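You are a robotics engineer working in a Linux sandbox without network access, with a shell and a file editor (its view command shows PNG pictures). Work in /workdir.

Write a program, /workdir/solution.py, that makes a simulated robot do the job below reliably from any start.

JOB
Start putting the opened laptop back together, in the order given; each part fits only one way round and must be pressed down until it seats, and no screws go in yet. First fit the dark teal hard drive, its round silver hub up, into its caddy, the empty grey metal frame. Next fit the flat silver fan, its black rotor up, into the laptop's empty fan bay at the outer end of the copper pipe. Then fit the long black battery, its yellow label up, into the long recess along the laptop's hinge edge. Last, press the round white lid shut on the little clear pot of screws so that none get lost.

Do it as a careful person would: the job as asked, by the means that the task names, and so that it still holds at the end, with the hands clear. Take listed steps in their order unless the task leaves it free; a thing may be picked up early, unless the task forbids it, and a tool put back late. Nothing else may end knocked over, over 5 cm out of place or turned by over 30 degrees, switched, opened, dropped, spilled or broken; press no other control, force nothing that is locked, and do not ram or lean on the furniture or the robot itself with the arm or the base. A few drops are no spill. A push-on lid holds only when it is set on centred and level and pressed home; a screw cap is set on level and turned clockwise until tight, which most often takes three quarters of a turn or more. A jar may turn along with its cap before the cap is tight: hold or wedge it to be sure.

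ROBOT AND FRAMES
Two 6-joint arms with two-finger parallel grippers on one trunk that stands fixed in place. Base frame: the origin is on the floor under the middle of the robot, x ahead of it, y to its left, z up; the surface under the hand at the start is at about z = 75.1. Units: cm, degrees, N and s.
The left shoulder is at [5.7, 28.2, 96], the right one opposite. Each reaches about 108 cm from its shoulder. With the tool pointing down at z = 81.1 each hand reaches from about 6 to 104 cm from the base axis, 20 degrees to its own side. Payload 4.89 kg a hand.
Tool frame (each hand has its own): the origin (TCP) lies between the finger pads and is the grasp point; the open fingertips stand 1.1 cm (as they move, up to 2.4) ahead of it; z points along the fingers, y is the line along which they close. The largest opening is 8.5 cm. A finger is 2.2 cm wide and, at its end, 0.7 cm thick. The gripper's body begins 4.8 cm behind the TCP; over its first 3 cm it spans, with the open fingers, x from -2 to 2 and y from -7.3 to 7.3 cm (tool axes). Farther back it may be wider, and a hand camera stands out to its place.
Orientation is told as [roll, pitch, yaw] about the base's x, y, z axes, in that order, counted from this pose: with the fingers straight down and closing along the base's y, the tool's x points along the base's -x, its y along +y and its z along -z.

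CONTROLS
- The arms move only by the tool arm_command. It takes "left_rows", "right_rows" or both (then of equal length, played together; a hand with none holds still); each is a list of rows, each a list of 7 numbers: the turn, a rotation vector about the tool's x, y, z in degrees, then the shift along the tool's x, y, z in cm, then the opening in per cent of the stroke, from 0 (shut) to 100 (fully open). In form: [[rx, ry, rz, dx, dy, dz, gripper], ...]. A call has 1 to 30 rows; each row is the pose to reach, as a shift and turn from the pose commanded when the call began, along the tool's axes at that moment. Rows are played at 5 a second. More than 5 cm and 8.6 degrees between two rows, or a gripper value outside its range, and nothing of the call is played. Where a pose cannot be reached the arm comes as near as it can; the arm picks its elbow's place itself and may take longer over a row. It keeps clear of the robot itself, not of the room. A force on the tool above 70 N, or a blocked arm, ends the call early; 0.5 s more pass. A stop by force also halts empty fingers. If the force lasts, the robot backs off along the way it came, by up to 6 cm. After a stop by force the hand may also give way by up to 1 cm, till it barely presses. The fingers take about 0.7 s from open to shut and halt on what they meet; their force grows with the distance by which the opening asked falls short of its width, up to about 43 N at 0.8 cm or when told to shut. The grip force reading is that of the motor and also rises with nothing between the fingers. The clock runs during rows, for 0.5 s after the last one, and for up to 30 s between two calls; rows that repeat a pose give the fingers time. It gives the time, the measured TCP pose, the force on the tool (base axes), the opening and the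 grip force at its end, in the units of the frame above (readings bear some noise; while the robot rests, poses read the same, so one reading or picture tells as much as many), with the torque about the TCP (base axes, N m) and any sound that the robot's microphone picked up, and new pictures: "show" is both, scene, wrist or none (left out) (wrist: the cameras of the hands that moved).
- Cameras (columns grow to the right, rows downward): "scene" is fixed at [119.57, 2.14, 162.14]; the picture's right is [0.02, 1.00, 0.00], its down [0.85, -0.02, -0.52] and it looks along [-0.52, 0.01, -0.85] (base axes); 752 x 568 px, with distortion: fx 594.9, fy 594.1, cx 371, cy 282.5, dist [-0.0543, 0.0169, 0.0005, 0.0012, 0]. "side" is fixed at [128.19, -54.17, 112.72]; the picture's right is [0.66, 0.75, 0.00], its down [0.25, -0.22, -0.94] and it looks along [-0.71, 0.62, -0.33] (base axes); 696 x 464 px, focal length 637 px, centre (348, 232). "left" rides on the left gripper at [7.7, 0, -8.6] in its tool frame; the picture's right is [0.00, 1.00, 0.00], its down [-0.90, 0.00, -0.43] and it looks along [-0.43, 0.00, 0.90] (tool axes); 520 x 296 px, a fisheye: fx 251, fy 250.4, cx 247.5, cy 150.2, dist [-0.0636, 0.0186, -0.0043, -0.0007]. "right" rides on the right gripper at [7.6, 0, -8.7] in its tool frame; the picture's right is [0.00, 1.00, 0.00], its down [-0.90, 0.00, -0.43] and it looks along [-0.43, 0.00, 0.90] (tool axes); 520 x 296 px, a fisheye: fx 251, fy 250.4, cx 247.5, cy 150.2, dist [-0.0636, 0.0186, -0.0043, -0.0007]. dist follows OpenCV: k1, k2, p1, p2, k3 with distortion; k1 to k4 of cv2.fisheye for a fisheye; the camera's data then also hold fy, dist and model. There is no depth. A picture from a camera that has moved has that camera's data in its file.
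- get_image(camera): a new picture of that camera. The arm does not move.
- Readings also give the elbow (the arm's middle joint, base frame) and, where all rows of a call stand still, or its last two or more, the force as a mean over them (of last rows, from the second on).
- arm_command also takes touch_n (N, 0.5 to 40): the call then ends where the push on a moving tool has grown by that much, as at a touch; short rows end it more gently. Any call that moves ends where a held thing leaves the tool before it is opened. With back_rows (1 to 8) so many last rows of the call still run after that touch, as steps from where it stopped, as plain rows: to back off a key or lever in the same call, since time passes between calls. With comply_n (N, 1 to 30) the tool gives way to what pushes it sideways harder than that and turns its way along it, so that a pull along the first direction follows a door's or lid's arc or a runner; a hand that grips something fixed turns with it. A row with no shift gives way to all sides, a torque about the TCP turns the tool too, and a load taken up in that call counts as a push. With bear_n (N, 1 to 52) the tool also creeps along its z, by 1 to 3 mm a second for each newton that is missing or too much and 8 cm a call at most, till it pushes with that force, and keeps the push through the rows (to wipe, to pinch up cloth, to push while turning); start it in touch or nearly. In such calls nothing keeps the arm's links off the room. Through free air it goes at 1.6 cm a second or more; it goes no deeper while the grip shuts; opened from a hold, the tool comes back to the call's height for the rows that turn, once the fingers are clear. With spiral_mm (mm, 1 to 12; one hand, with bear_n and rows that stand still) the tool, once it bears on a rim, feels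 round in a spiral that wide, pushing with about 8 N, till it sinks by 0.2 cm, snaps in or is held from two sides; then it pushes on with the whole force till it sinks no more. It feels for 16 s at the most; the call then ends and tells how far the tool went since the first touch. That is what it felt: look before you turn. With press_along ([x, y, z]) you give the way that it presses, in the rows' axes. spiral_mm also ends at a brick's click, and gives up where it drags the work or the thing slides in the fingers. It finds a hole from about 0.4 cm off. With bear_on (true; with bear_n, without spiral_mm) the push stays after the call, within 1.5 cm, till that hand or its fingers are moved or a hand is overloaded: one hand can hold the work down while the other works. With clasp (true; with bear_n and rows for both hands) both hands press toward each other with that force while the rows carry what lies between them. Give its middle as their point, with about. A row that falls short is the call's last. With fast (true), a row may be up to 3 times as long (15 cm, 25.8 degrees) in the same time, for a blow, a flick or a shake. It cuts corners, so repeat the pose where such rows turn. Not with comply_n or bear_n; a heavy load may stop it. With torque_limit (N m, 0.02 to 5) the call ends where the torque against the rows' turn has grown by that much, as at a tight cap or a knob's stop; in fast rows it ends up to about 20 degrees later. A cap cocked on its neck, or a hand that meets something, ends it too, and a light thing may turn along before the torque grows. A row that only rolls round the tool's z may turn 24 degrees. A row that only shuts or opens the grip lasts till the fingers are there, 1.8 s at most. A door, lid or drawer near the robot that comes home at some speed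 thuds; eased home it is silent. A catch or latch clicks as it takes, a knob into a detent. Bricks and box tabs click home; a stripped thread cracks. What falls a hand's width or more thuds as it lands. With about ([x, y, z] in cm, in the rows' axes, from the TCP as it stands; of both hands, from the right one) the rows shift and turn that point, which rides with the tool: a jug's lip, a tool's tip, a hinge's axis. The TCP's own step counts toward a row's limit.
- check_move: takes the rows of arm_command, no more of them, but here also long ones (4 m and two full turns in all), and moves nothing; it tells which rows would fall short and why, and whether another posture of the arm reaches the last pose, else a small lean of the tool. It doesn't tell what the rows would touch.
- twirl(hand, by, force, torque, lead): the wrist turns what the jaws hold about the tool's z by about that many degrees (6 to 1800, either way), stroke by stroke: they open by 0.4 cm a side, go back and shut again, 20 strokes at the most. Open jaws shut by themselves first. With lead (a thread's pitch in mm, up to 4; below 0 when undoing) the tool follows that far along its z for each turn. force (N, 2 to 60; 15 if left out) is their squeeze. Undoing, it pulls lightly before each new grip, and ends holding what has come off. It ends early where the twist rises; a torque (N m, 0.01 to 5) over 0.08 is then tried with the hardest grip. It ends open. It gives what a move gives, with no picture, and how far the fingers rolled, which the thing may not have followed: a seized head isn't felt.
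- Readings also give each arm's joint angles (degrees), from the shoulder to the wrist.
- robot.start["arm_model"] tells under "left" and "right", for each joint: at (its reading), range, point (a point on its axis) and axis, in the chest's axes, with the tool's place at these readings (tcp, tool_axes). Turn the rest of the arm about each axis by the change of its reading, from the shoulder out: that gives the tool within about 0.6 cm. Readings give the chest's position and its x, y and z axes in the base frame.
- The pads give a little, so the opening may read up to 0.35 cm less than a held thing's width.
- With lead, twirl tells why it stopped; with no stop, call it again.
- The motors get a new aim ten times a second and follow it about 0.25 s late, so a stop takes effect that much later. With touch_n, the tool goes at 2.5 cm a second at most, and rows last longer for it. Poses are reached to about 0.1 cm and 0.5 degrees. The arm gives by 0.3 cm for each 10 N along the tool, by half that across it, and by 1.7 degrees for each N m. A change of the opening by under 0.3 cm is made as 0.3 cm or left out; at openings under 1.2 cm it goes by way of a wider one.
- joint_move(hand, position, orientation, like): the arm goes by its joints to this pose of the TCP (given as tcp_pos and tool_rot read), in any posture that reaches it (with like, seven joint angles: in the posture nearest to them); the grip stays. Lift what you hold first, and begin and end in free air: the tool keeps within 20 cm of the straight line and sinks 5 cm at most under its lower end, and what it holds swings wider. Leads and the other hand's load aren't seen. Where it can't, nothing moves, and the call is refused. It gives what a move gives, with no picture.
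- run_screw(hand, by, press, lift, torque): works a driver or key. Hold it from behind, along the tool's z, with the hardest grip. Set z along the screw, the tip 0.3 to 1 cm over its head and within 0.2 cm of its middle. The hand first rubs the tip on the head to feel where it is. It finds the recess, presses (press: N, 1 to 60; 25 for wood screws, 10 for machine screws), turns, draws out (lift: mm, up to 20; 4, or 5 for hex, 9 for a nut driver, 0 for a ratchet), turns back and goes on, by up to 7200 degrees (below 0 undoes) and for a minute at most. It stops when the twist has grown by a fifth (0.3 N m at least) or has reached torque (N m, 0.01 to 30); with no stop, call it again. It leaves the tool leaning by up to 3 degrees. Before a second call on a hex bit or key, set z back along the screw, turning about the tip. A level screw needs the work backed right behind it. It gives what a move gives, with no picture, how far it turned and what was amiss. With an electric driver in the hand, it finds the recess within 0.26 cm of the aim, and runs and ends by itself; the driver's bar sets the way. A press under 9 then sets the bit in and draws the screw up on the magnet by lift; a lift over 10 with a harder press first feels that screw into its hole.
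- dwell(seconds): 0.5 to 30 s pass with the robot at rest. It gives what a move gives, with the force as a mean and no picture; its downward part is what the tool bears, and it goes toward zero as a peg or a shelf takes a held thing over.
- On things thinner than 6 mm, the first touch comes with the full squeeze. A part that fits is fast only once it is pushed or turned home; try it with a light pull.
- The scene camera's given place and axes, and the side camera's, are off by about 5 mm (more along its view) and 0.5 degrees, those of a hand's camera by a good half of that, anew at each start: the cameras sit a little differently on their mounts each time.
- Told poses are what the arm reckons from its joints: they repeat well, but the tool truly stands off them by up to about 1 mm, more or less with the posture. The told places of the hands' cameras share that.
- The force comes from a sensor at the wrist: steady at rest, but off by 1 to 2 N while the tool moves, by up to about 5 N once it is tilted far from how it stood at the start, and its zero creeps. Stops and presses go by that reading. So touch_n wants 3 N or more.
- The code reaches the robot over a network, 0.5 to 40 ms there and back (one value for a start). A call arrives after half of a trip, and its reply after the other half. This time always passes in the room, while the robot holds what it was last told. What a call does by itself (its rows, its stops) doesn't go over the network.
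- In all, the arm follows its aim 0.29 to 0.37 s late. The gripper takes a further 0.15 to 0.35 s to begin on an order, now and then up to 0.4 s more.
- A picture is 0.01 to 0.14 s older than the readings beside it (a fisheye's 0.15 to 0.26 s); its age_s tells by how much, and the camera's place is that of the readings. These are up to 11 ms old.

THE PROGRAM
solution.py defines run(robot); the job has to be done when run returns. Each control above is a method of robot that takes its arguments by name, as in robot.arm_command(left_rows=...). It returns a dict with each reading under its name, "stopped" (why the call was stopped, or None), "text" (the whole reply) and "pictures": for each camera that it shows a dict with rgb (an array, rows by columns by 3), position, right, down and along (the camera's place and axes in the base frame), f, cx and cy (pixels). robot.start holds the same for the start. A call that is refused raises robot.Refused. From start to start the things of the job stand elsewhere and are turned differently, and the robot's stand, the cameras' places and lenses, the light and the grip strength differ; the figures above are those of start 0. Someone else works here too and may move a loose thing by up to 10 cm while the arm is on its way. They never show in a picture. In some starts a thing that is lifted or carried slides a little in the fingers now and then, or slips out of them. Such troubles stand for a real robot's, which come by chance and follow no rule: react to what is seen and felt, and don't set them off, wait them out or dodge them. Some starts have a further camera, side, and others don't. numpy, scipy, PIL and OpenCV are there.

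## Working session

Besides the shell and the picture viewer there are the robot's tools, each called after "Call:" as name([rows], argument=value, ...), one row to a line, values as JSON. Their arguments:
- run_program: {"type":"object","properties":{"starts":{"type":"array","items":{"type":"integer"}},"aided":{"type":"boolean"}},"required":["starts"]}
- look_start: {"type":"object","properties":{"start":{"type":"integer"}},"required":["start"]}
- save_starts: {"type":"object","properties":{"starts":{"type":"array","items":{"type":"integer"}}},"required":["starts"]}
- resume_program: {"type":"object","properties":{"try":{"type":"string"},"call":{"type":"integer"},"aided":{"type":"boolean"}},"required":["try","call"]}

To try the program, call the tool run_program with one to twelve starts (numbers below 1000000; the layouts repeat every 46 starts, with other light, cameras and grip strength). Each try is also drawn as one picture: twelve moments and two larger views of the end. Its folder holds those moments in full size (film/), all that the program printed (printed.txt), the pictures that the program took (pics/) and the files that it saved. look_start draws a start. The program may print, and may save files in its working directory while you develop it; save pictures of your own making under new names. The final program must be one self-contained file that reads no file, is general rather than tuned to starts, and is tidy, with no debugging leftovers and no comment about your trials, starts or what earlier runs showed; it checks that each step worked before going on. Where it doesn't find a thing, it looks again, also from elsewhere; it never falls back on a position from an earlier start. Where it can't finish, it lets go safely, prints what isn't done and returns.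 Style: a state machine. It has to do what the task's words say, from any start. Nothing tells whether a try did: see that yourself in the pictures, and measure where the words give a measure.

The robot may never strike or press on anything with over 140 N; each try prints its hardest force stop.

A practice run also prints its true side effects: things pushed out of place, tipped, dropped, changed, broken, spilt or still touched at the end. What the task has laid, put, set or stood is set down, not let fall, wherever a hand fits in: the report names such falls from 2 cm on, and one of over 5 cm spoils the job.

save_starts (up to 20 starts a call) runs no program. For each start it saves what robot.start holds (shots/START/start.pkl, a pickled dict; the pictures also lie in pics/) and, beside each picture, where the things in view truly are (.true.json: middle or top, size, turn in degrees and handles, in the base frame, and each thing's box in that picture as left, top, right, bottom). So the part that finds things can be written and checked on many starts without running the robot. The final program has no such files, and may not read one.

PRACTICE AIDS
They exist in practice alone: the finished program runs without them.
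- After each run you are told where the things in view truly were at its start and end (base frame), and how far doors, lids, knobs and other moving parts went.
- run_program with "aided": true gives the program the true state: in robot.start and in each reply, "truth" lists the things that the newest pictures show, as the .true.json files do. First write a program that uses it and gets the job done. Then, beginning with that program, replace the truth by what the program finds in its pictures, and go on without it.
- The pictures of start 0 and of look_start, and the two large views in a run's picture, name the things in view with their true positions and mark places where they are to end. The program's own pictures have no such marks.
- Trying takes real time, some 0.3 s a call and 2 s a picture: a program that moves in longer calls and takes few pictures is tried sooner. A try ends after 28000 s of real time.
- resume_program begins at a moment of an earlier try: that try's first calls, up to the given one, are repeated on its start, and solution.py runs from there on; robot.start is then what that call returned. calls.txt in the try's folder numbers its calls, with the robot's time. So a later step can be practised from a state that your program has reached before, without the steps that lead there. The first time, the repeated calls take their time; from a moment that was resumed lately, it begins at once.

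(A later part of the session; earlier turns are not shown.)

View /workdir/tmp/end0.png

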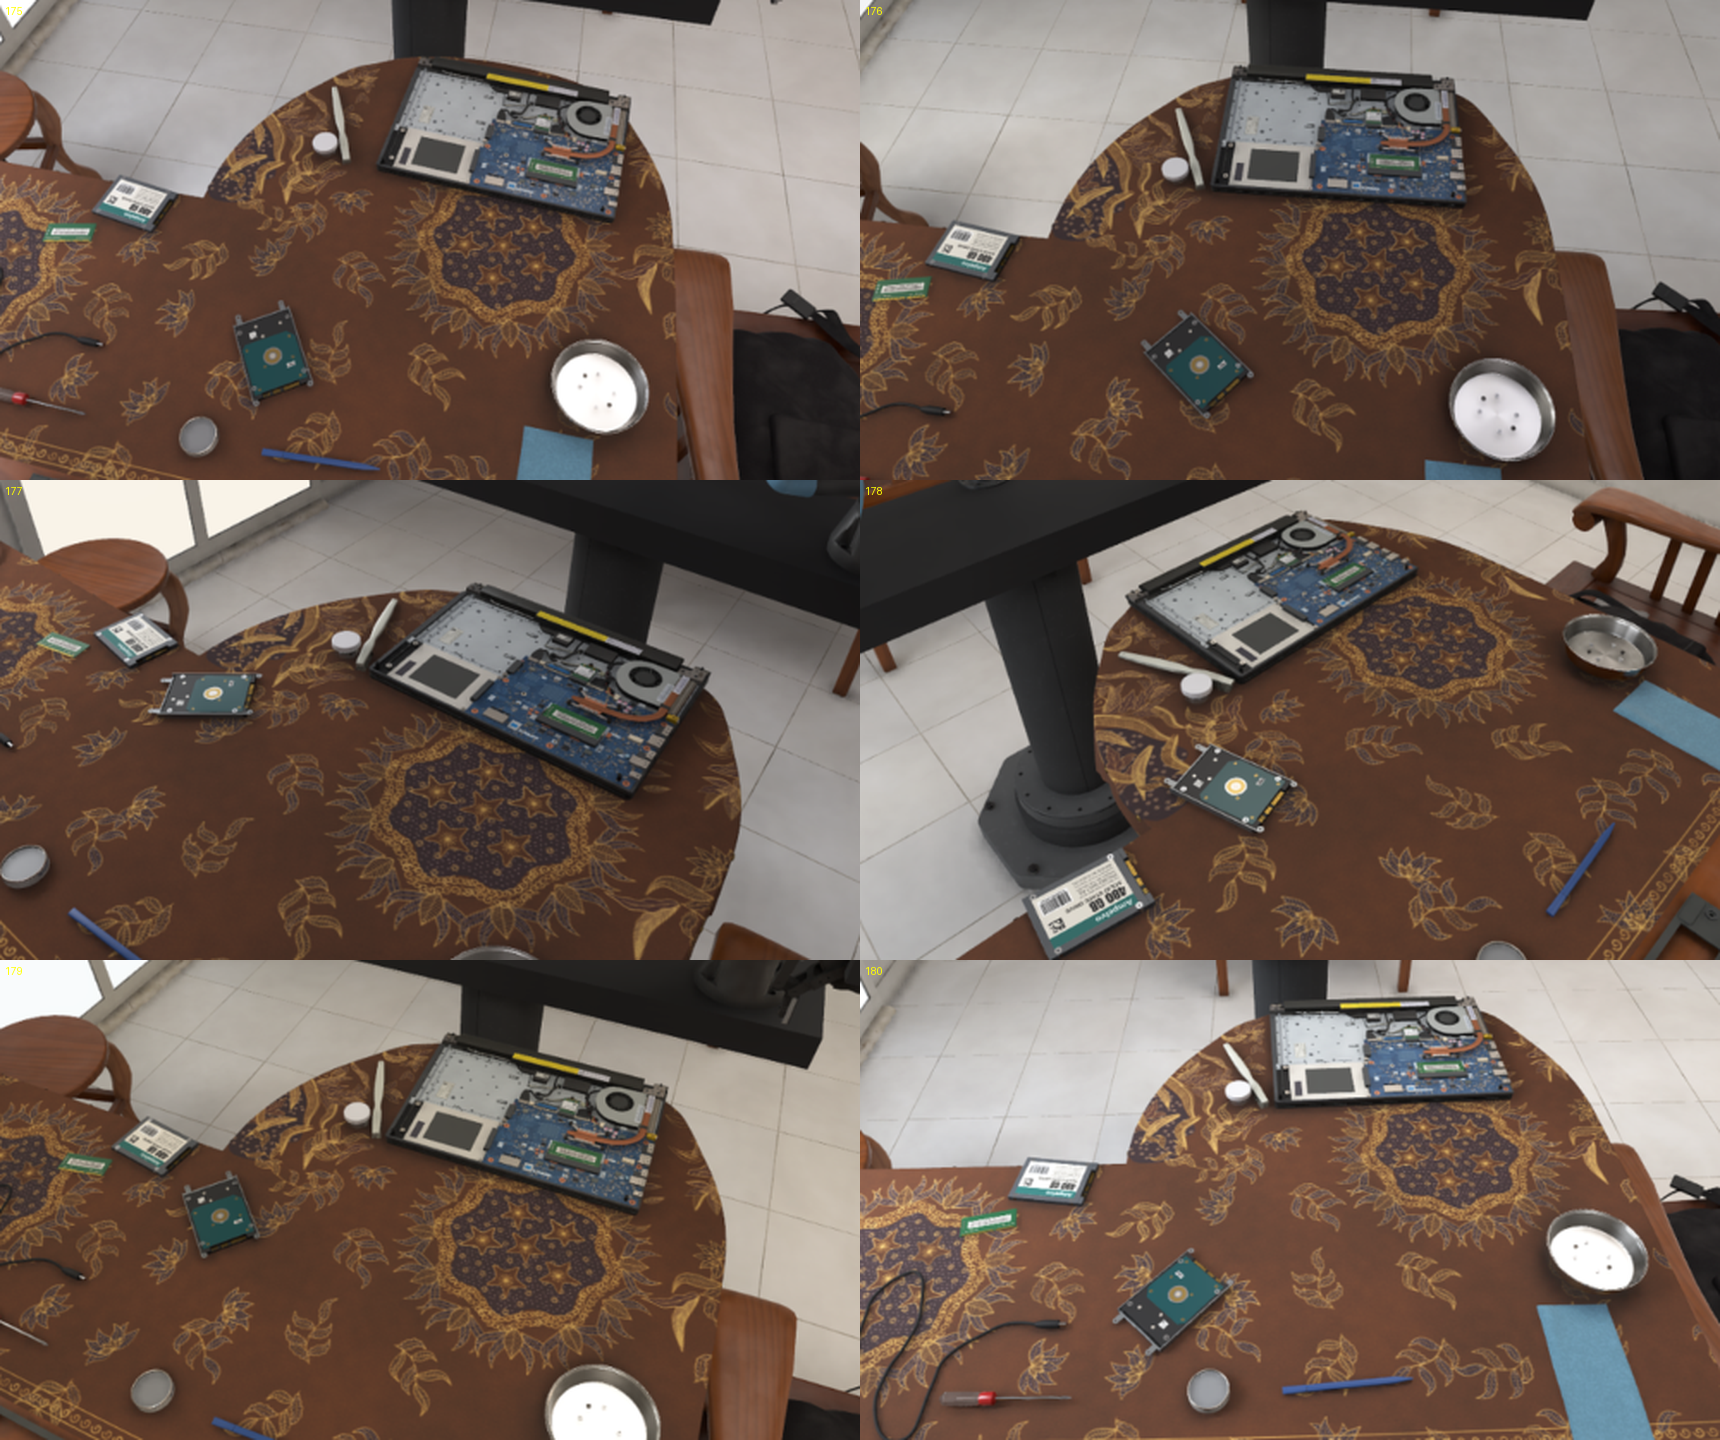

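View /workdir/tmp/end1.png

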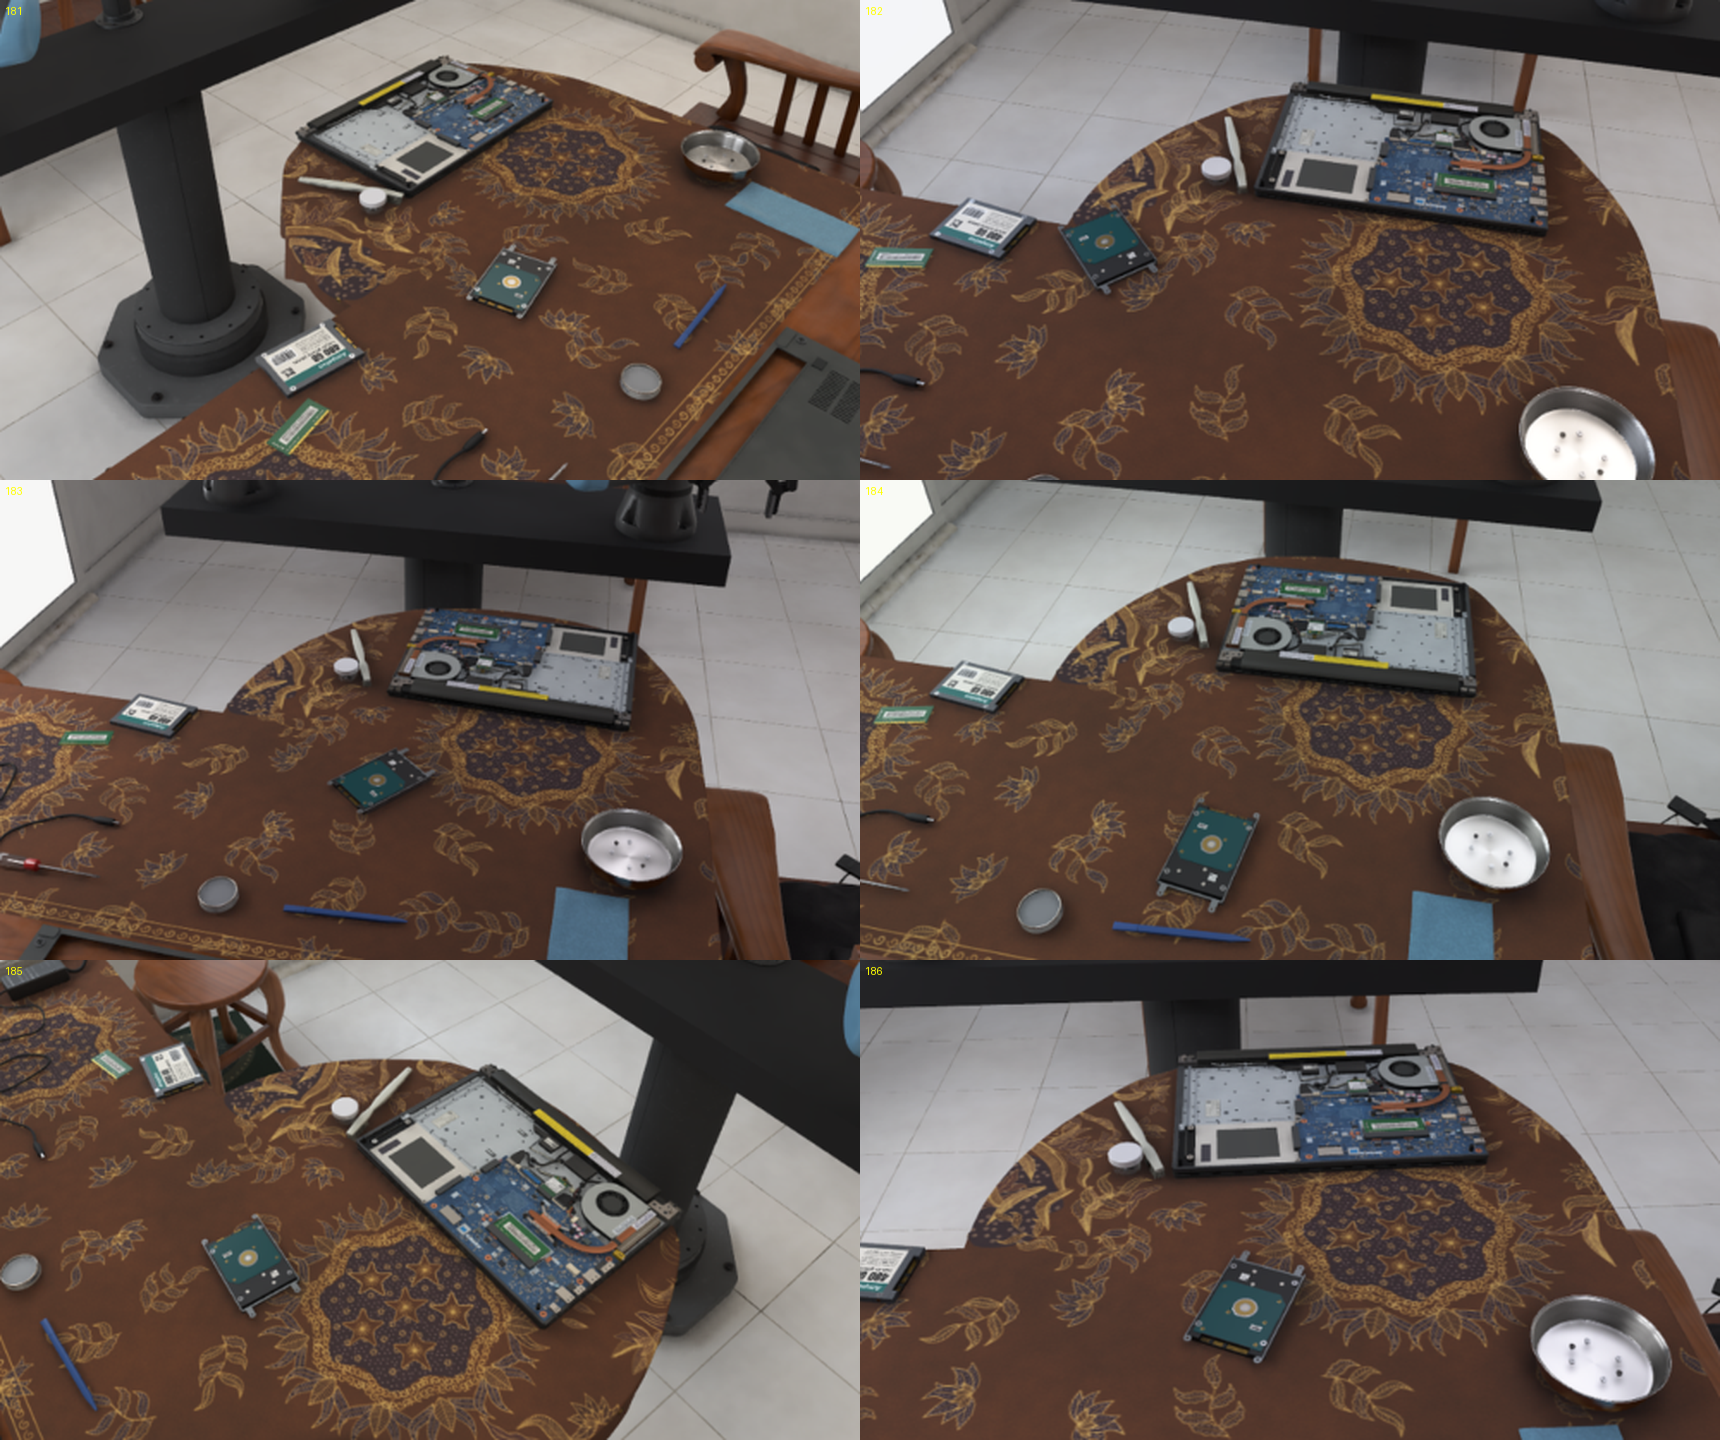

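Call:
run_program(starts=[187,188,189,190,191,192,193,194,195,196,197,198])

```text
start 187: the program ran to its end; ended at 506 s after 329 calls; force stops 0; side effects: none; picture: runs/062_start187/film.png
truly, at the start (base frame, cm): drive caddy middle [90.4, -3.8, 75.4], turned -155.0 degrees; opened laptop middle [54.6, 18.3, 76.5], turned -89.0 degrees; screw pot middle [65.3, -4.0, 76.1], turned -90.0 degrees; screw pot lid middle [62.0, -13.0, 75.4], turned -90.0 degrees; toothbrush middle [59.9, -3.3, 75.8], turned 23.0 degrees; 4 GB memory module middle [60.9, 26.2, 76.6], turned -89.0 degrees; wireless card middle [51.8, 23.1, 76.7], turned -89.0 degrees; copper heat sink middle [52.3, 29.5, 76.6], turned -89.0 degrees; laptop screen lid middle [54.7, 18.3, 75.3], turned to -0.0 degrees (shut 0.0, open 130.0); laptop battery middle [73.6, 16.4, 75.5], turned -90.0 degrees; solid state drive middle [80.5, -28.0, 75.4], turned -98.0 degrees; hard drive middle [84.0, 23.0, 75.4], turned 0.0 degrees; 8 GB memory module middle [87.0, -35.0, 75.2], turned -78.0 degrees
truly, at the end (base frame, cm): drive caddy middle [90.5, -4.2, 75.4], turned -155.0 degrees; opened laptop middle [54.6, 18.3, 76.5], turned -89.0 degrees; screw pot middle [65.5, -4.0, 76.1], turned -90.0 degrees; copper heat sink middle [52.3, 29.5, 76.6], turned -89.0 degrees; laptop fan middle [49.2, 29.3, 76.5], turned -89.0 degrees; fan rotor middle [48.6, 29.5, 76.5], turned to 0.3 degrees (shut 0.0, open 360.0); wireless card middle [51.8, 23.1, 76.7], turned -89.0 degrees; 4 GB memory module middle [60.9, 26.2, 76.6], turned -89.0 degrees; laptop battery middle [44.0, 17.5, 76.6], turned -89.0 degrees; laptop screen lid middle [54.7, 18.3, 75.3], turned to -0.0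 degrees (shut 0.0, open 130.0)
truly, parts that move: laptop screen lid turns from 0 (shut) to 130 (open) degrees: -0 at the start, -0 to -0 on the way, -0 at the end; fan rotor turns from 0 (shut) to 360 (open) degrees: 0 at the start, 0 to 0.3 on the way, 0.3 at the end

start 188: the program ran to its end; ended at 569 s after 371 calls; force stops 0; side effects: none; picture: runs/062_start188/film.png
truly, at the start (base frame, cm): drive caddy middle [99.8, -17.0, 75.4], turned -75.0 degrees; opened laptop middle [54.6, 13.3, 76.5], turned -89.0 degrees; screw pot middle [65.3, -9.0, 76.1], turned -90.0 degrees; copper heat sink middle [52.3, 24.5, 76.6], turned -89.0 degrees; 4 GB memory module middle [60.9, 21.2, 76.6], turned -89.0 degrees; screw pot lid middle [62.0, -18.0, 75.4], turned -90.0 degrees; wireless card middle [51.8, 18.1, 76.7], turned -89.0 degrees; laptop screen lid middle [54.7, 13.3, 75.3], turned to -0.0 degrees (shut 0.0, open 130.0); toothbrush middle [59.9, -8.3, 75.8], turned 23.0 degrees; solid state drive middle [80.5, -33.0, 75.4], turned -98.0 degrees; laptop battery middle [73.6, 11.4, 75.5], turned -90.0 degrees; hard drive middle [84.0, 18.0, 75.4], turned 0.0 degrees; 8 GB memory module middle [87.0, -40.0, 75.2], turned -78.0 degrees
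truly, at the end (base frame, cm): drive caddy middle [92.5, -19.1, 75.4], turned -74.0 degrees; opened laptop middle [54.6, 13.3, 76.5], turned -89.0 degrees; screw pot middle [65.4, -9.0, 76.1], turned -90.0 degrees; copper heat sink middle [52.3, 24.5, 76.6], turned -89.0 degrees; laptop fan middle [49.2, 24.3, 76.5], turned -89.0 degrees; fan rotor middle [48.6, 24.5, 76.5], turned to 0.0 degrees (shut 0.0, open 360.0); wireless card middle [51.8, 18.1, 76.7], turned -89.0 degrees; 4 GB memory module middle [60.9, 21.2, 76.6], turned -89.0 degrees; laptop battery middle [44.0, 12.5, 76.6], turned -89.0 degrees
truly, parts that move: laptop screen lid turns from 0 (shut) to 130 (open) degrees: -0 at the start, -0 to -0 on the way, -0 at the end; fan rotor turns from 0 (shut) to 360 (open) degrees: 0 at the start, 0 to 0.1 on the way, 0 at the end

start 189: the program ran to its end; ended at 412 s after 265 calls; force stops 0; side effects: none; picture: runs/062_start189/film.png
truly, at the start (base frame, cm): drive caddy middle [80.4, -14.6, 75.4], turned 89.0 degrees; opened laptop middle [54.6, 13.3, 76.5], turned -89.0 degrees; screw pot middle [65.3, -9.0, 76.1], turned -90.0 degrees; copper heat sink middle [52.3, 24.5, 76.6], turned -89.0 degrees; 4 GB memory module middle [60.9, 21.2, 76.6], turned -89.0 degrees; wireless card middle [51.8, 18.1, 76.7], turned -89.0 degrees; solid state drive middle [80.5, -33.0, 75.4], turned -98.0 degrees; laptop screen lid middle [54.7, 13.3, 75.3], turned to -0.0 degrees (shut 0.0, open 130.0); screw pot lid middle [62.0, -18.0, 75.4], turned -90.0 degrees; 8 GB memory module middle [87.0, -40.0, 75.2], turned -78.0 degrees; laptop battery middle [73.6, 11.4, 75.5], turned -90.0 degrees; toothbrush middle [59.9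, -8.3, 75.8], turned 23.0 degrees; laptop charging plug middle [101.5, -28.9, 75.5], turned 0.0 degrees; hard drive middle [84.0, 18.0, 75.4], turned 0.0 degrees; charger lead middle [102.9, -49.9, 75.3]; small cross-head screwdriver middle [110.0, -31.7, 75.8], turned -90.0 degrees
truly, at the end (base frame, cm): drive caddy middle [80.0, -14.5, 75.4], turned 89.0 degrees; opened laptop middle [54.6, 13.3, 76.5], turned -89.0 degrees; screw pot middle [65.4, -8.9, 76.1], turned -90.0 degrees; copper heat sink middle [52.3, 24.5, 76.6], turned -89.0 degrees; laptop fan middle [49.2, 24.4, 76.5], turned -88.0 degrees; fan rotor middle [48.6, 24.5, 76.5], turned to 0.2 degrees (shut 0.0, open 360.0); wireless card middle [51.8, 18.1, 76.7], turned -89.0 degrees; 4 GB memory module middle [60.9, 21.2, 76.6], turned -89.0 degrees; laptop battery middle [43.9, 12.5, 76.6], turned -89.0 degrees
truly, parts that move: laptop screen lid turns from 0 (shut) to 130 (open) degrees: -0 at the start, -0 to -0 on the way, -0 at the end; fan rotor turns from 0 (shut) to 360 (open) degrees: 0 at the start, 0 to 0.2 on the way, 0.2 at the end

start 190: the program ran to its end; ended at 378 s after 261 calls; force stops 0; side effects: none; picture: runs/062_start190/film.png
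truly, at the start (base frame, cm): drive caddy middle [82.9, -3.6, 75.4], turned -165.0 degrees; opened laptop middle [49.6, 13.3, 76.5], turned -89.0 degrees; screw pot middle [60.3, -9.0, 76.1], turned -90.0 degrees; 4 GB memory module middle [55.9, 21.2, 76.6], turned -89.0 degrees; laptop battery middle [68.6, 11.4, 75.5], turned -90.0 degrees; hard drive middle [79.0, 18.0, 75.4], turned 0.0 degrees; copper heat sink middle [47.3, 24.5, 76.6], turned -89.0 degrees; wireless card middle [46.8, 18.1, 76.7], turned -89.0 degrees; screw pot lid middle [57.0, -18.0, 75.4], turned -90.0 degrees; laptop screen lid middle [49.7, 13.3, 75.3], turned to -0.0 degrees (shut 0.0, open 130.0); solid state drive middle [75.5, -33.0, 75.4], turned -98.0 degrees; steel parts dish middle [90.0, 33.0, 76.6], turned -90.0 degrees; toothbrush middle [54.9, -8.3, 75.8], turned 23.0 degrees; fan rotor middle [91.0, 16.0, 75.4], turned to 0.0 degrees (shut 0.0, open 360.0); laptop fan middle [91.6, 15.8, 75.4], turned -90.0 degrees; 8 GB memory module middle [82.0, -40.0, 75.2], turned -78.0 degrees
truly, at the end (base frame, cm): drive caddy middle [82.7, -2.8, 75.4], turned -165.0 degrees; opened laptop middle [49.6, 13.3, 76.5], turned -89.0 degrees; screw pot middle [60.4, -8.9, 76.1], turned -90.0 degrees; copper heat sink middle [47.3, 24.5, 76.6], turned -89.0 degrees; laptop fan middle [44.2, 24.3, 76.5], turned -88.0 degrees; fan rotor middle [43.6, 24.5, 76.5], turned to 0.1 degrees (shut 0.0, open 360.0); 4 GB memory module middle [55.9, 21.2, 76.6], turned -89.0 degrees; wireless card middle [46.8, 18.1, 76.7], turned -89.0 degrees; laptop battery middle [39.0, 12.5, 76.6], turned -89.0 degrees; solid state drive middle [75.5, -33.0, 75.4], turned -98.0 degrees; laptop screen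 lid middle [49.7, 13.3, 75.3], turned to -0.0 degrees (shut 0.0, open 130.0)
truly, parts that move: laptop screen lid turns from 0 (shut) to 130 (open) degrees: -0 at the start, -0 to -0 on the way, -0 at the end; fan rotor turns from 0 (shut) to 360 (open) degrees: 0 at the start, 0 to 0.1 on the way, 0.1 at the end

start 191: the program ran to its end; ended at 417 s after 276 calls; force stops 0; side effects: none; picture: runs/062_start191/film.png
truly, at the start (base frame, cm): drive caddy middle [78.7, -18.1, 75.4], turned -126.0 degrees; opened laptop middle [44.6, 8.3, 76.5], turned -89.0 degrees; screw pot middle [55.3, -14.0, 76.1], turned -90.0 degrees; solid state drive middle [70.5, -38.0, 75.4], turned -98.0 degrees; 8 GB memory module middle [77.0, -45.0, 75.2], turned -78.0 degrees; 4 GB memory module middle [50.9, 16.2, 76.6], turned -89.0 degrees; laptop charging plug middle [91.5, -33.9, 75.5], turned 0.0 degrees; screw pot lid middle [52.0, -23.0, 75.4], turned -90.0 degrees; laptop battery middle [63.6, 6.4, 75.5], turned -90.0 degrees; copper heat sink middle [42.3, 19.5, 76.6], turned -89.0 degrees; wireless card middle [41.8, 13.1, 76.7], turned -89.0 degrees; hard drive middle [74.0, 13.0, 75.4], turned 0.0 degrees; laptop screen lid middle [44.7, 8.3, 75.3], turned to -0.0 degrees (shut 0.0, open 130.0); toothbrush middle [49.9, -13.3, 75.8], turned 23.0 degrees; small cross-head screwdriver middle [100.0, -36.7, 75.8], turned -90.0 degrees; charger lead middle [92.9, -54.9, 75.3]
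truly, at the end (base frame, cm): drive caddy middle [78.9, -18.5, 75.4], turned -126.0 degrees; opened laptop middle [44.6, 8.3, 76.5], turned -89.0 degrees; screw pot middle [55.4, -14.0, 76.1], turned -90.0 degrees; copper heat sink middle [42.3, 19.5, 76.6], turned -89.0 degrees; laptop fan middle [39.2, 19.3, 76.5], turned -89.0 degrees; fan rotor middle [38.6, 19.5, 76.5], turned to -0.1 degrees (shut 0.0, open 360.0); solid state drive middle [70.5, -38.0, 75.4], turned -98.0 degrees; 4 GB memory module middle [50.9, 16.2, 76.6], turned -89.0 degrees; 8 GB memory module middle [77.0, -45.0, 75.2], turned -78.0 degrees; wireless card middle [41.8, 13.1, 76.7], turned -89.0 degrees; laptop charger cord middle [69.3, -77.2, 77.6]; screw pot lid middle [55.4, -14.0, 77.1], turned -94.0 degrees
truly, parts that move: laptop screen lid turns from 0 (shut) to 130 (open) degrees: -0 at the start, -0 to -0 on the way, -0 at the end; fan rotor turns from 0 (shut) to 360 (open) degrees: 0 at the start, -0.1 to 0 on the way, -0.1 at the end

start 192: the program ran to its end; ended at 468 s after 319 calls; force stops 0; side effects: none; picture: runs/062_start192/film.png
truly, at the start (base frame, cm): drive caddy middle [69.7, -18.3, 75.4], turned 105.0 degrees; opened laptop middle [44.6, 13.3, 76.5], turned -89.0 degrees; screw pot middle [55.3, -9.0, 76.1], turned -90.0 degrees; hard drive middle [74.0, 18.0, 75.4], turned 0.0 degrees; steel parts dish middle [85.0, 33.0, 76.6], turned -90.0 degrees; laptop battery middle [63.6, 11.4, 75.5], turned -90.0 degrees; fan rotor middle [86.0, 16.0, 75.4], turned to 0.0 degrees (shut 0.0, open 360.0); laptop fan middle [86.6, 15.8, 75.4], turned -90.0 degrees; solid state drive middle [70.5, -33.0, 75.4], turned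 -98.0 degrees; 4 GB memory module middle [50.9, 21.2, 76.6], turned -89.0 degrees; screw pot lid middle [52.0, -18.0, 75.4], turned -90.0 degrees; toothbrush middle [49.9, -8.3, 75.8], turned 23.0 degrees; 8 GB memory module middle [77.0, -40.0, 75.2], turned -78.0 degrees; cleaning cloth middle [98.5, 29.2, 75.1], its own corners [[90.5, 33.1, 75.1], [90.7, 33.1, 75.2], [106.5, 32.7, 75.2], [106.4, 32.8, 75.1]], 54% lying open; wireless card middle [41.8, 18.1, 76.7], turned -89.0 degrees; copper heat sink middle [42.3, 24.5, 76.6], turned -89.0 degrees
truly, at the end (base frame, cm): drive caddy middle [69.3, -18.4, 75.4], turned 105.0 degrees; opened laptop middle [44.6, 13.3, 76.5], turned -89.0 degrees; screw pot middle [55.4, -9.0, 76.1], turned -90.0 degrees; copper heat sink middle [42.3, 24.5, 76.6], turned -89.0 degrees; laptop fan middle [39.2, 24.3, 76.5], turned -89.0 degrees; fan rotor middle [38.6, 24.5, 76.5], turned to 0.4 degrees (shut 0.0, open 360.0); 4 GB memory module middle [50.9, 21.2, 76.6], turned -89.0 degrees; wireless card middle [41.8, 18.1, 76.7], turned -89.0 degrees; solid state drive middle [70.5, -33.0, 75.4], turned -98.0 degrees; laptop charger cord middle [69.3, -72.2, 77.6]; 8 GB memory module middle [77.0, -40.0, 75.2], turned -78.0 degrees; laptop screen lid middle [44.7, 13.3, 75.3], turned to -0.0 degrees (shut 0.0, open 130.0); laptop battery middle [34.0, 12.5, 76.6], turned -89.0 degrees
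truly, parts that move: fan rotor turns from 0 (shut) to 360 (open) degrees: 0 at the start, 0 to 0.4 on the way, 0.4 at the end; laptop screen lid turns from 0 (shut) to 130 (open) degrees: -0 at the start, -0 to -0 on the way, -0 at the end

start 193: the program ran to its end; ended at 610 s after 406 calls; force stops 0; side effects: none; picture: runs/062_start193/film.png
truly, at the start (base frame, cm): drive caddy middle [79.4, -14.8, 75.4], turned -120.0 degrees; opened laptop middle [44.6, 13.3, 76.5], turned -89.0 degrees; screw pot middle [55.3, -9.0, 76.1], turned -90.0 degrees; solid state drive middle [70.5, -33.0, 75.4], turned -98.0 degrees; screw pot lid middle [52.0, -18.0, 75.4], turned -90.0 degrees; steel parts dish middle [85.0, 33.0, 76.6], turned -90.0 degrees; 8 GB memory module middle [77.0, -40.0, 75.2], turned -78.0 degrees; toothbrush middle [49.9, -8.3, 75.8], turned 23.0 degrees; hard drive middle [74.0, 18.0, 75.4], turned 0.0 degrees; 4 GB memory module middle [50.9, 21.2, 76.6], turned -89.0 degrees; copper heat sink middle [42.3, 24.5, 76.6], turned -89.0 degrees; laptop battery middle [63.6, 11.4, 75.5], turned -90.0 degrees; fan rotor middle [86.0, 16.0, 75.4], turned to 0.0 degrees (shut 0.0, open 360.0); laptop charging plug middle [91.5, -28.9, 75.5], turned 0.0 degrees; laptop fan middle [86.6, 15.8, 75.4], turned -90.0 degrees; wireless card middle [41.8, 18.1, 76.7], turned -89.0 degrees
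truly, at the end (base frame, cm): drive caddy middle [78.8, -14.6, 75.4], turned -120.0 degrees; opened laptop middle [44.6, 13.3, 76.5], turned -89.0 degrees; screw pot middle [55.3, -9.1, 76.1], turned -88.0 degrees; copper heat sink middle [42.3, 24.5, 76.6], turned -89.0 degrees; laptop fan middle [39.2, 24.3, 76.5], turned -89.0 degrees; fan rotor middle [38.6, 24.5, 76.5], turned to -0.1 degrees (shut 0.0, open 360.0); 4 GB memory module middle [50.9, 21.2, 76.6], turned -89.0 degrees; wireless card middle [41.8, 18.1, 76.7], turned -89.0 degrees; solid state drive middle [70.5, -33.0, 75.4], turned -98.0 degrees; laptop charger cord middle [69.3, -72.2, 77.6]; 8 GB memory module middle [77.0, -40.0, 75.2], turned -78.0 degrees; laptop screen lid middle [44.7, 13.3, 75.3], turned to -0.0 degrees (shut 0.0, open 130.0); laptop battery middle [34.0, 12.5, 76.6], turned -89.0 degrees
truly, parts that move: fan rotor turns from 0 (shut) to 360 (open) degrees: 0 at the start, -0.1 to 0.1 on the way, -0.1 at the end; laptop screen lid turns from 0 (shut) to 130 (open) degrees: -0 at the start, -0 to -0 on the way, -0 at the end

start 194: the program ran to its end; ended at 365 s after 245 calls; force stops 0; side effects: none; picture: runs/062_start194/film.png
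truly, at the start (base frame, cm): drive caddy middle [78.8, -19.5, 75.4], turned 22.0 degrees; opened laptop middle [49.6, 8.3, 76.5], turned -89.0 degrees; screw pot middle [60.3, -14.0, 76.1], turned -90.0 degrees; screw pot lid middle [57.0, -23.0, 75.4], turned -90.0 degrees; solid state drive middle [75.5, -38.0, 75.4], turned -98.0 degrees; toothbrush middle [54.9, -13.3, 75.8], turned 23.0 degrees; 4 GB memory module middle [55.9, 16.2, 76.6], turned -89.0 degrees; copper heat sink middle [47.3, 19.5, 76.6], turned -89.0 degrees; 8 GB memory module middle [82.0, -45.0, 75.2], turned -78.0 degrees; wireless card middle [46.8, 13.1, 76.7], turned -89.0 degrees; hard drive middle [79.0, 13.0, 75.4], turned 0.0 degrees; laptop battery middle [68.6, 6.4, 75.5], turned -90.0 degrees; laptop screen lid middle [49.7, 8.3, 75.3], turned to -0.0 degrees (shut 0.0, open 130.0); laptop charging plug middle [96.5, -33.9, 75.5], turned 0.0 degrees; steel parts dish middle [90.0, 28.0, 76.6], turned -90.0 degrees; fan rotor middle [91.0, 11.0, 75.4], turned to 0.0 degrees (shut 0.0, open 360.0)
truly, at the end (base frame, cm): drive caddy middle [78.7, -19.1, 75.4], turned 23.0 degrees; opened laptop middle [49.6, 8.4, 76.5], turned -89.0 degrees; screw pot middle [60.4, -14.0, 76.1], turned -90.0 degrees; copper heat sink middle [47.3, 19.5, 76.6], turned -89.0 degrees; laptop fan middle [44.1, 19.4, 76.5], turned -89.0 degrees; fan rotor middle [43.5, 19.5, 76.5], turned to -0.0 degrees (shut 0.0, open 360.0); solid state drive middle [75.5, -38.0, 75.4], turned -98.0 degrees; 4 GB memory module middle [55.8, 16.3, 76.6], turned -89.0 degrees; wireless card middle [46.8, 13.1, 76.7], turned -89.0 degrees
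truly, parts that move: laptop screen lid turns from 0 (shut) to 130 (open) degrees: -0 at the start, -0 to -0 on the way, -0 at the end; fan rotor turns from 0 (shut) to 360 (open) degrees: 0 at the start, 0 to 0.1 on the way, -0 at the end

start 195: the program ran to its end; ended at 354 s after 240 calls; force stops 0; side effects: none; picture: runs/062_start195/film.png
truly, at the start (base frame, cm): drive caddy middle [91.0, 3.7, 75.4], turned -103.0 degrees; opened laptop middle [44.6, 13.3, 76.5], turned -89.0 degrees; screw pot middle [55.3, -9.0, 76.1], turned -90.0 degrees; steel parts dish middle [85.0, 33.0, 76.6], turned -90.0 degrees; hard drive middle [74.0, 18.0, 75.4], turned 0.0 degrees; 4 GB memory module middle [50.9, 21.2, 76.6], turned -89.0 degrees; solid state drive middle [70.5, -33.0, 75.4], turned -98.0 degrees; heat sink screw middle [45.4, 24.3, 76.7], turned -89.0 degrees; screw pot lid middle [52.0, -18.0, 75.4], turned -90.0 degrees; laptop battery middle [63.6, 11.4, 75.5], turned -90.0 degrees; copper heat sink middle [42.3, 24.5, 76.6], turned -89.0 degrees; heat sink screw middle [45.3, 19.2, 76.7], turned -89.0 degrees; 8 GB memory module middle [77.0, -40.0, 75.2], turned -78.0 degrees; fan rotor middle [86.0, 16.0, 75.4], turned to 0.0 degrees (shut 0.0, open 360.0); laptop fan middle [86.6, 15.8, 75.4], turned -90.0 degrees; toothbrush middle [49.9, -8.3, 75.8], turned 23.0 degrees
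truly, at the end (base frame, cm): drive caddy middle [88.6, 4.2, 75.4], turned -102.0 degrees; opened laptop middle [44.6, 13.3, 76.5], turned -89.0 degrees; screw pot middle [55.4, -8.9, 76.1], turned -90.0 degrees; copper heat sink middle [42.3, 24.5, 76.6], turned -89.0 degrees; laptop fan middle [39.1, 24.3, 76.5], turned -88.0 degrees; fan rotor middle [38.6, 24.5, 76.5], turned to 0.1 degrees (shut 0.0, open 360.0); 4 GB memory module middle [50.8, 21.2, 76.6], turned -89.0 degrees; wireless card middle [41.8, 18.1, 76.7], turned -89.0 degrees; solid state drive middle [70.5, -33.0, 75.4], turned -98.0 degrees; laptop charger cord middle [69.3, -72.2, 77.6]; 8 GB memory module middle [77.0, -40.0, 75.2], turned -78.0 degrees; laptop screen lid middle [44.7, 13.3, 75.3], turned to -0.0 degrees (shut 0.0, open 130.0); laptop battery middle [33.9, 12.5, 76.6], turned -89.0 degrees
truly, parts that move: fan rotor turns from 0 (shut) to 360 (open) degrees: 0 at the start, 0 to 0.1 on the way, 0.1 at the end; laptop screen lid turns from 0 (shut) to 130 (open) degrees: -0 at the start, -0 to -0 on the way, -0 at the end

start 196: the program ran to its end; ended at 396 s after 260 calls; force stops 0; side effects: none; picture: runs/062_start196/film.png
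truly, at the start (base frame, cm): drive caddy middle [78.7, 7.7, 75.4], turned 168.0 degrees; opened laptop middle [49.6, 13.3, 76.5], turned -89.0 degrees; screw pot middle [60.3, -9.0, 76.1], turned -90.0 degrees; screw pot lid middle [57.0, -18.0, 75.4], turned -90.0 degrees; solid state drive middle [75.5, -33.0, 75.4], turned -98.0 degrees; 4 GB memory module middle [55.9, 21.2, 76.6], turned -89.0 degrees; toothbrush middle [54.9, -8.3, 75.8], turned 23.0 degrees; heat sink screw middle [53.2, 19.2, 76.7], turned -89.0 degrees; hard drive middle [79.0, 18.0, 75.4], turned 0.0 degrees; laptop battery middle [68.6, 11.4, 75.5], turned -90.0 degrees; heat sink screw middle [50.3, 19.2, 76.7], turned -89.0 degrees; copper heat sink middle [47.3, 24.5, 76.6], turned -89.0 degrees; wireless card middle [46.8, 18.1, 76.7], turned -89.0 degrees; 8 GB memory module middle [82.0, -40.0, 75.2], turned -78.0 degrees; laptop screen lid middle [49.7, 13.3, 75.3], turned to -0.0 degrees (shut 0.0, open 130.0); steel parts dish middle [90.0, 33.0, 76.6], turned -90.0 degrees
truly, at the end (base frame, cm): drive caddy middle [78.7, 8.1, 75.4], turned 168.0 degrees; opened laptop middle [49.6, 13.3, 76.5], turned -89.0 degrees; screw pot middle [60.4, -9.0, 76.1], turned -90.0 degrees; copper heat sink middle [47.3, 24.5, 76.6], turned -89.0 degrees; laptop fan middle [44.2, 24.3, 76.5], turned -89.0 degrees; fan rotor middle [43.6, 24.5, 76.5], turned to 0.2 degrees (shut 0.0, open 360.0); 4 GB memory module middle [55.9, 21.2, 76.6], turned -89.0 degrees; wireless card middle [46.8, 18.1, 76.7], turned -89.0 degrees; laptop battery middle [39.0, 12.5, 76.6], turned -89.0 degrees; solid state drive middle [75.5, -33.0, 75.4], turned -98.0 degrees; laptop screen lid middle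 [49.7, 13.3, 75.3], turned to -0.0 degrees (shut 0.0, open 130.0)
truly, parts that move: laptop screen lid turns from 0 (shut) to 130 (open) degrees: -0 at the start, -0 to -0 on the way, -0 at the end; fan rotor turns from 0 (shut) to 360 (open) degrees: 0 at the start, 0 to 0.2 on the way, 0.2 at the end

start 197: the program ran to its end; ended at 365 s after 254 calls; force stops 0; side effects: none; picture: runs/062_start197/film.png
truly, at the start (base frame, cm): drive caddy middle [77.2, -5.9, 75.4], turned -7.0 degrees; opened laptop middle [54.6, 18.3, 76.5], turned -89.0 degrees; screw pot middle [65.3, -4.0, 76.1], turned -90.0 degrees; screw pot lid middle [62.0, -13.0, 75.4], turned -90.0 degrees; copper heat sink middle [52.3, 29.5, 76.6], turned -89.0 degrees; toothbrush middle [59.9, -3.3, 75.8], turned 23.0 degrees; 4 GB memory module middle [60.9, 26.2, 76.6], turned -89.0 degrees; wireless card middle [51.8, 23.1, 76.7], turned -89.0 degrees; laptop screen lid middle [54.7, 18.3, 75.3], turned to -0.0 degrees (shut 0.0, open 130.0); solid state drive middle [80.5, -28.0, 75.4], turned -98.0 degrees; laptop battery middle [73.6, 16.4, 75.5], turned -90.0 degrees; hard drive middle [84.0, 23.0, 75.4], turned 0.0 degrees; 8 GB memory module middle [87.0, -35.0, 75.2], turned -78.0 degrees
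truly, at the end (base frame, cm): drive caddy middle [77.4, -5.5, 75.4], turned -6.0 degrees; opened laptop middle [54.7, 18.3, 76.5], turned -89.0 degrees; screw pot middle [65.2, -3.9, 76.1], turned -88.0 degrees; copper heat sink middle [52.4, 29.5, 76.6], turned -89.0 degrees; laptop fan middle [49.2, 29.3, 76.5], turned -89.0 degrees; fan rotor middle [48.6, 29.5, 76.5], turned to 0.3 degrees (shut 0.0, open 360.0); wireless card middle [51.8, 23.1, 76.7], turned -89.0 degrees; 4 GB memory module middle [60.9, 26.2, 76.6], turned -89.0 degrees; laptop battery middle [44.0, 17.5, 76.6], turned -89.0 degrees; laptop screen lid middle [54.7, 18.3, 75.3], turned to -0.0 degrees (shut 0.0, open 130.0)
truly, parts that move: laptop screen lid turns from 0 (shut) to 130 (open) degrees: -0 at the start, -0 to -0 on the way, -0 at the end; fan rotor turns from 0 (shut) to 360 (open) degrees: 0 at the start, 0 to 0.3 on the way, 0.3 at the end

start 198: the program ran to its end; ended at 408 s after 269 calls; force stops 0; side effects: none; picture: runs/062_start198/film.png
truly, at the start (base frame, cm): drive caddy middle [90.2, -19.6, 75.4], turned -136.0 degrees; opened laptop middle [49.6, 8.4, 76.5], turned -89.0 degrees; screw pot middle [60.3, -14.0, 76.1], turned -90.0 degrees; solid state drive middle [75.5, -38.0, 75.4], turned -98.0 degrees; 8 GB memory module middle [82.0, -45.0, 75.2], turned -78.0 degrees; screw pot lid middle [57.0, -23.0, 75.4], turned -90.0 degrees; steel parts dish middle [90.0, 28.0, 76.6], turned -90.0 degrees; hard drive middle [79.0, 13.0, 75.4], turned 0.0 degrees; 4 GB memory module middle [55.9, 16.3, 76.6], turned -89.0 degrees; laptop charging plug middle [96.5, -33.9, 75.5], turned 0.0 degrees; toothbrush middle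 [54.9, -13.3, 75.8], turned 23.0 degrees; copper heat sink middle [47.3, 19.5, 76.6], turned -89.0 degrees; laptop battery middle [68.6, 6.4, 75.5], turned -90.0 degrees; fan rotor middle [91.0, 11.0, 75.4], turned to 0.0 degrees (shut 0.0, open 360.0); laptop fan middle [91.6, 10.8, 75.4], turned -90.0 degrees; wireless card middle [46.8, 13.1, 76.7], turned -89.0 degrees
truly, at the end (base frame, cm): drive caddy middle [89.9, -19.4, 75.4], turned -136.0 degrees; opened laptop middle [49.6, 8.4, 76.5], turned -89.0 degrees; screw pot middle [60.4, -13.9, 76.1], turned -90.0 degrees; copper heat sink middle [47.3, 19.5, 76.6], turned -89.0 degrees; laptop fan middle [44.2, 19.4, 76.5], turned -88.0 degrees; fan rotor middle [43.6, 19.5, 76.5], turned to 0.0 degrees (shut 0.0, open 360.0); solid state drive middle [75.5, -38.0, 75.4], turned -98.0 degrees; 4 GB memory module middle [55.9, 16.3, 76.6], turned -89.0 degrees; wireless card middle [46.8, 13.1, 76.7], turned -89.0 degrees
truly, parts that move: fan rotor turns from 0 (shut) to 360 (open) degrees: 0 at the start, 0 to 0 on the way, 0 at the end; laptop screen lid turns from 0 (shut) to 130 (open) degrees: -0 at the start, -0 to -0 on the way, -0 at the end
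```

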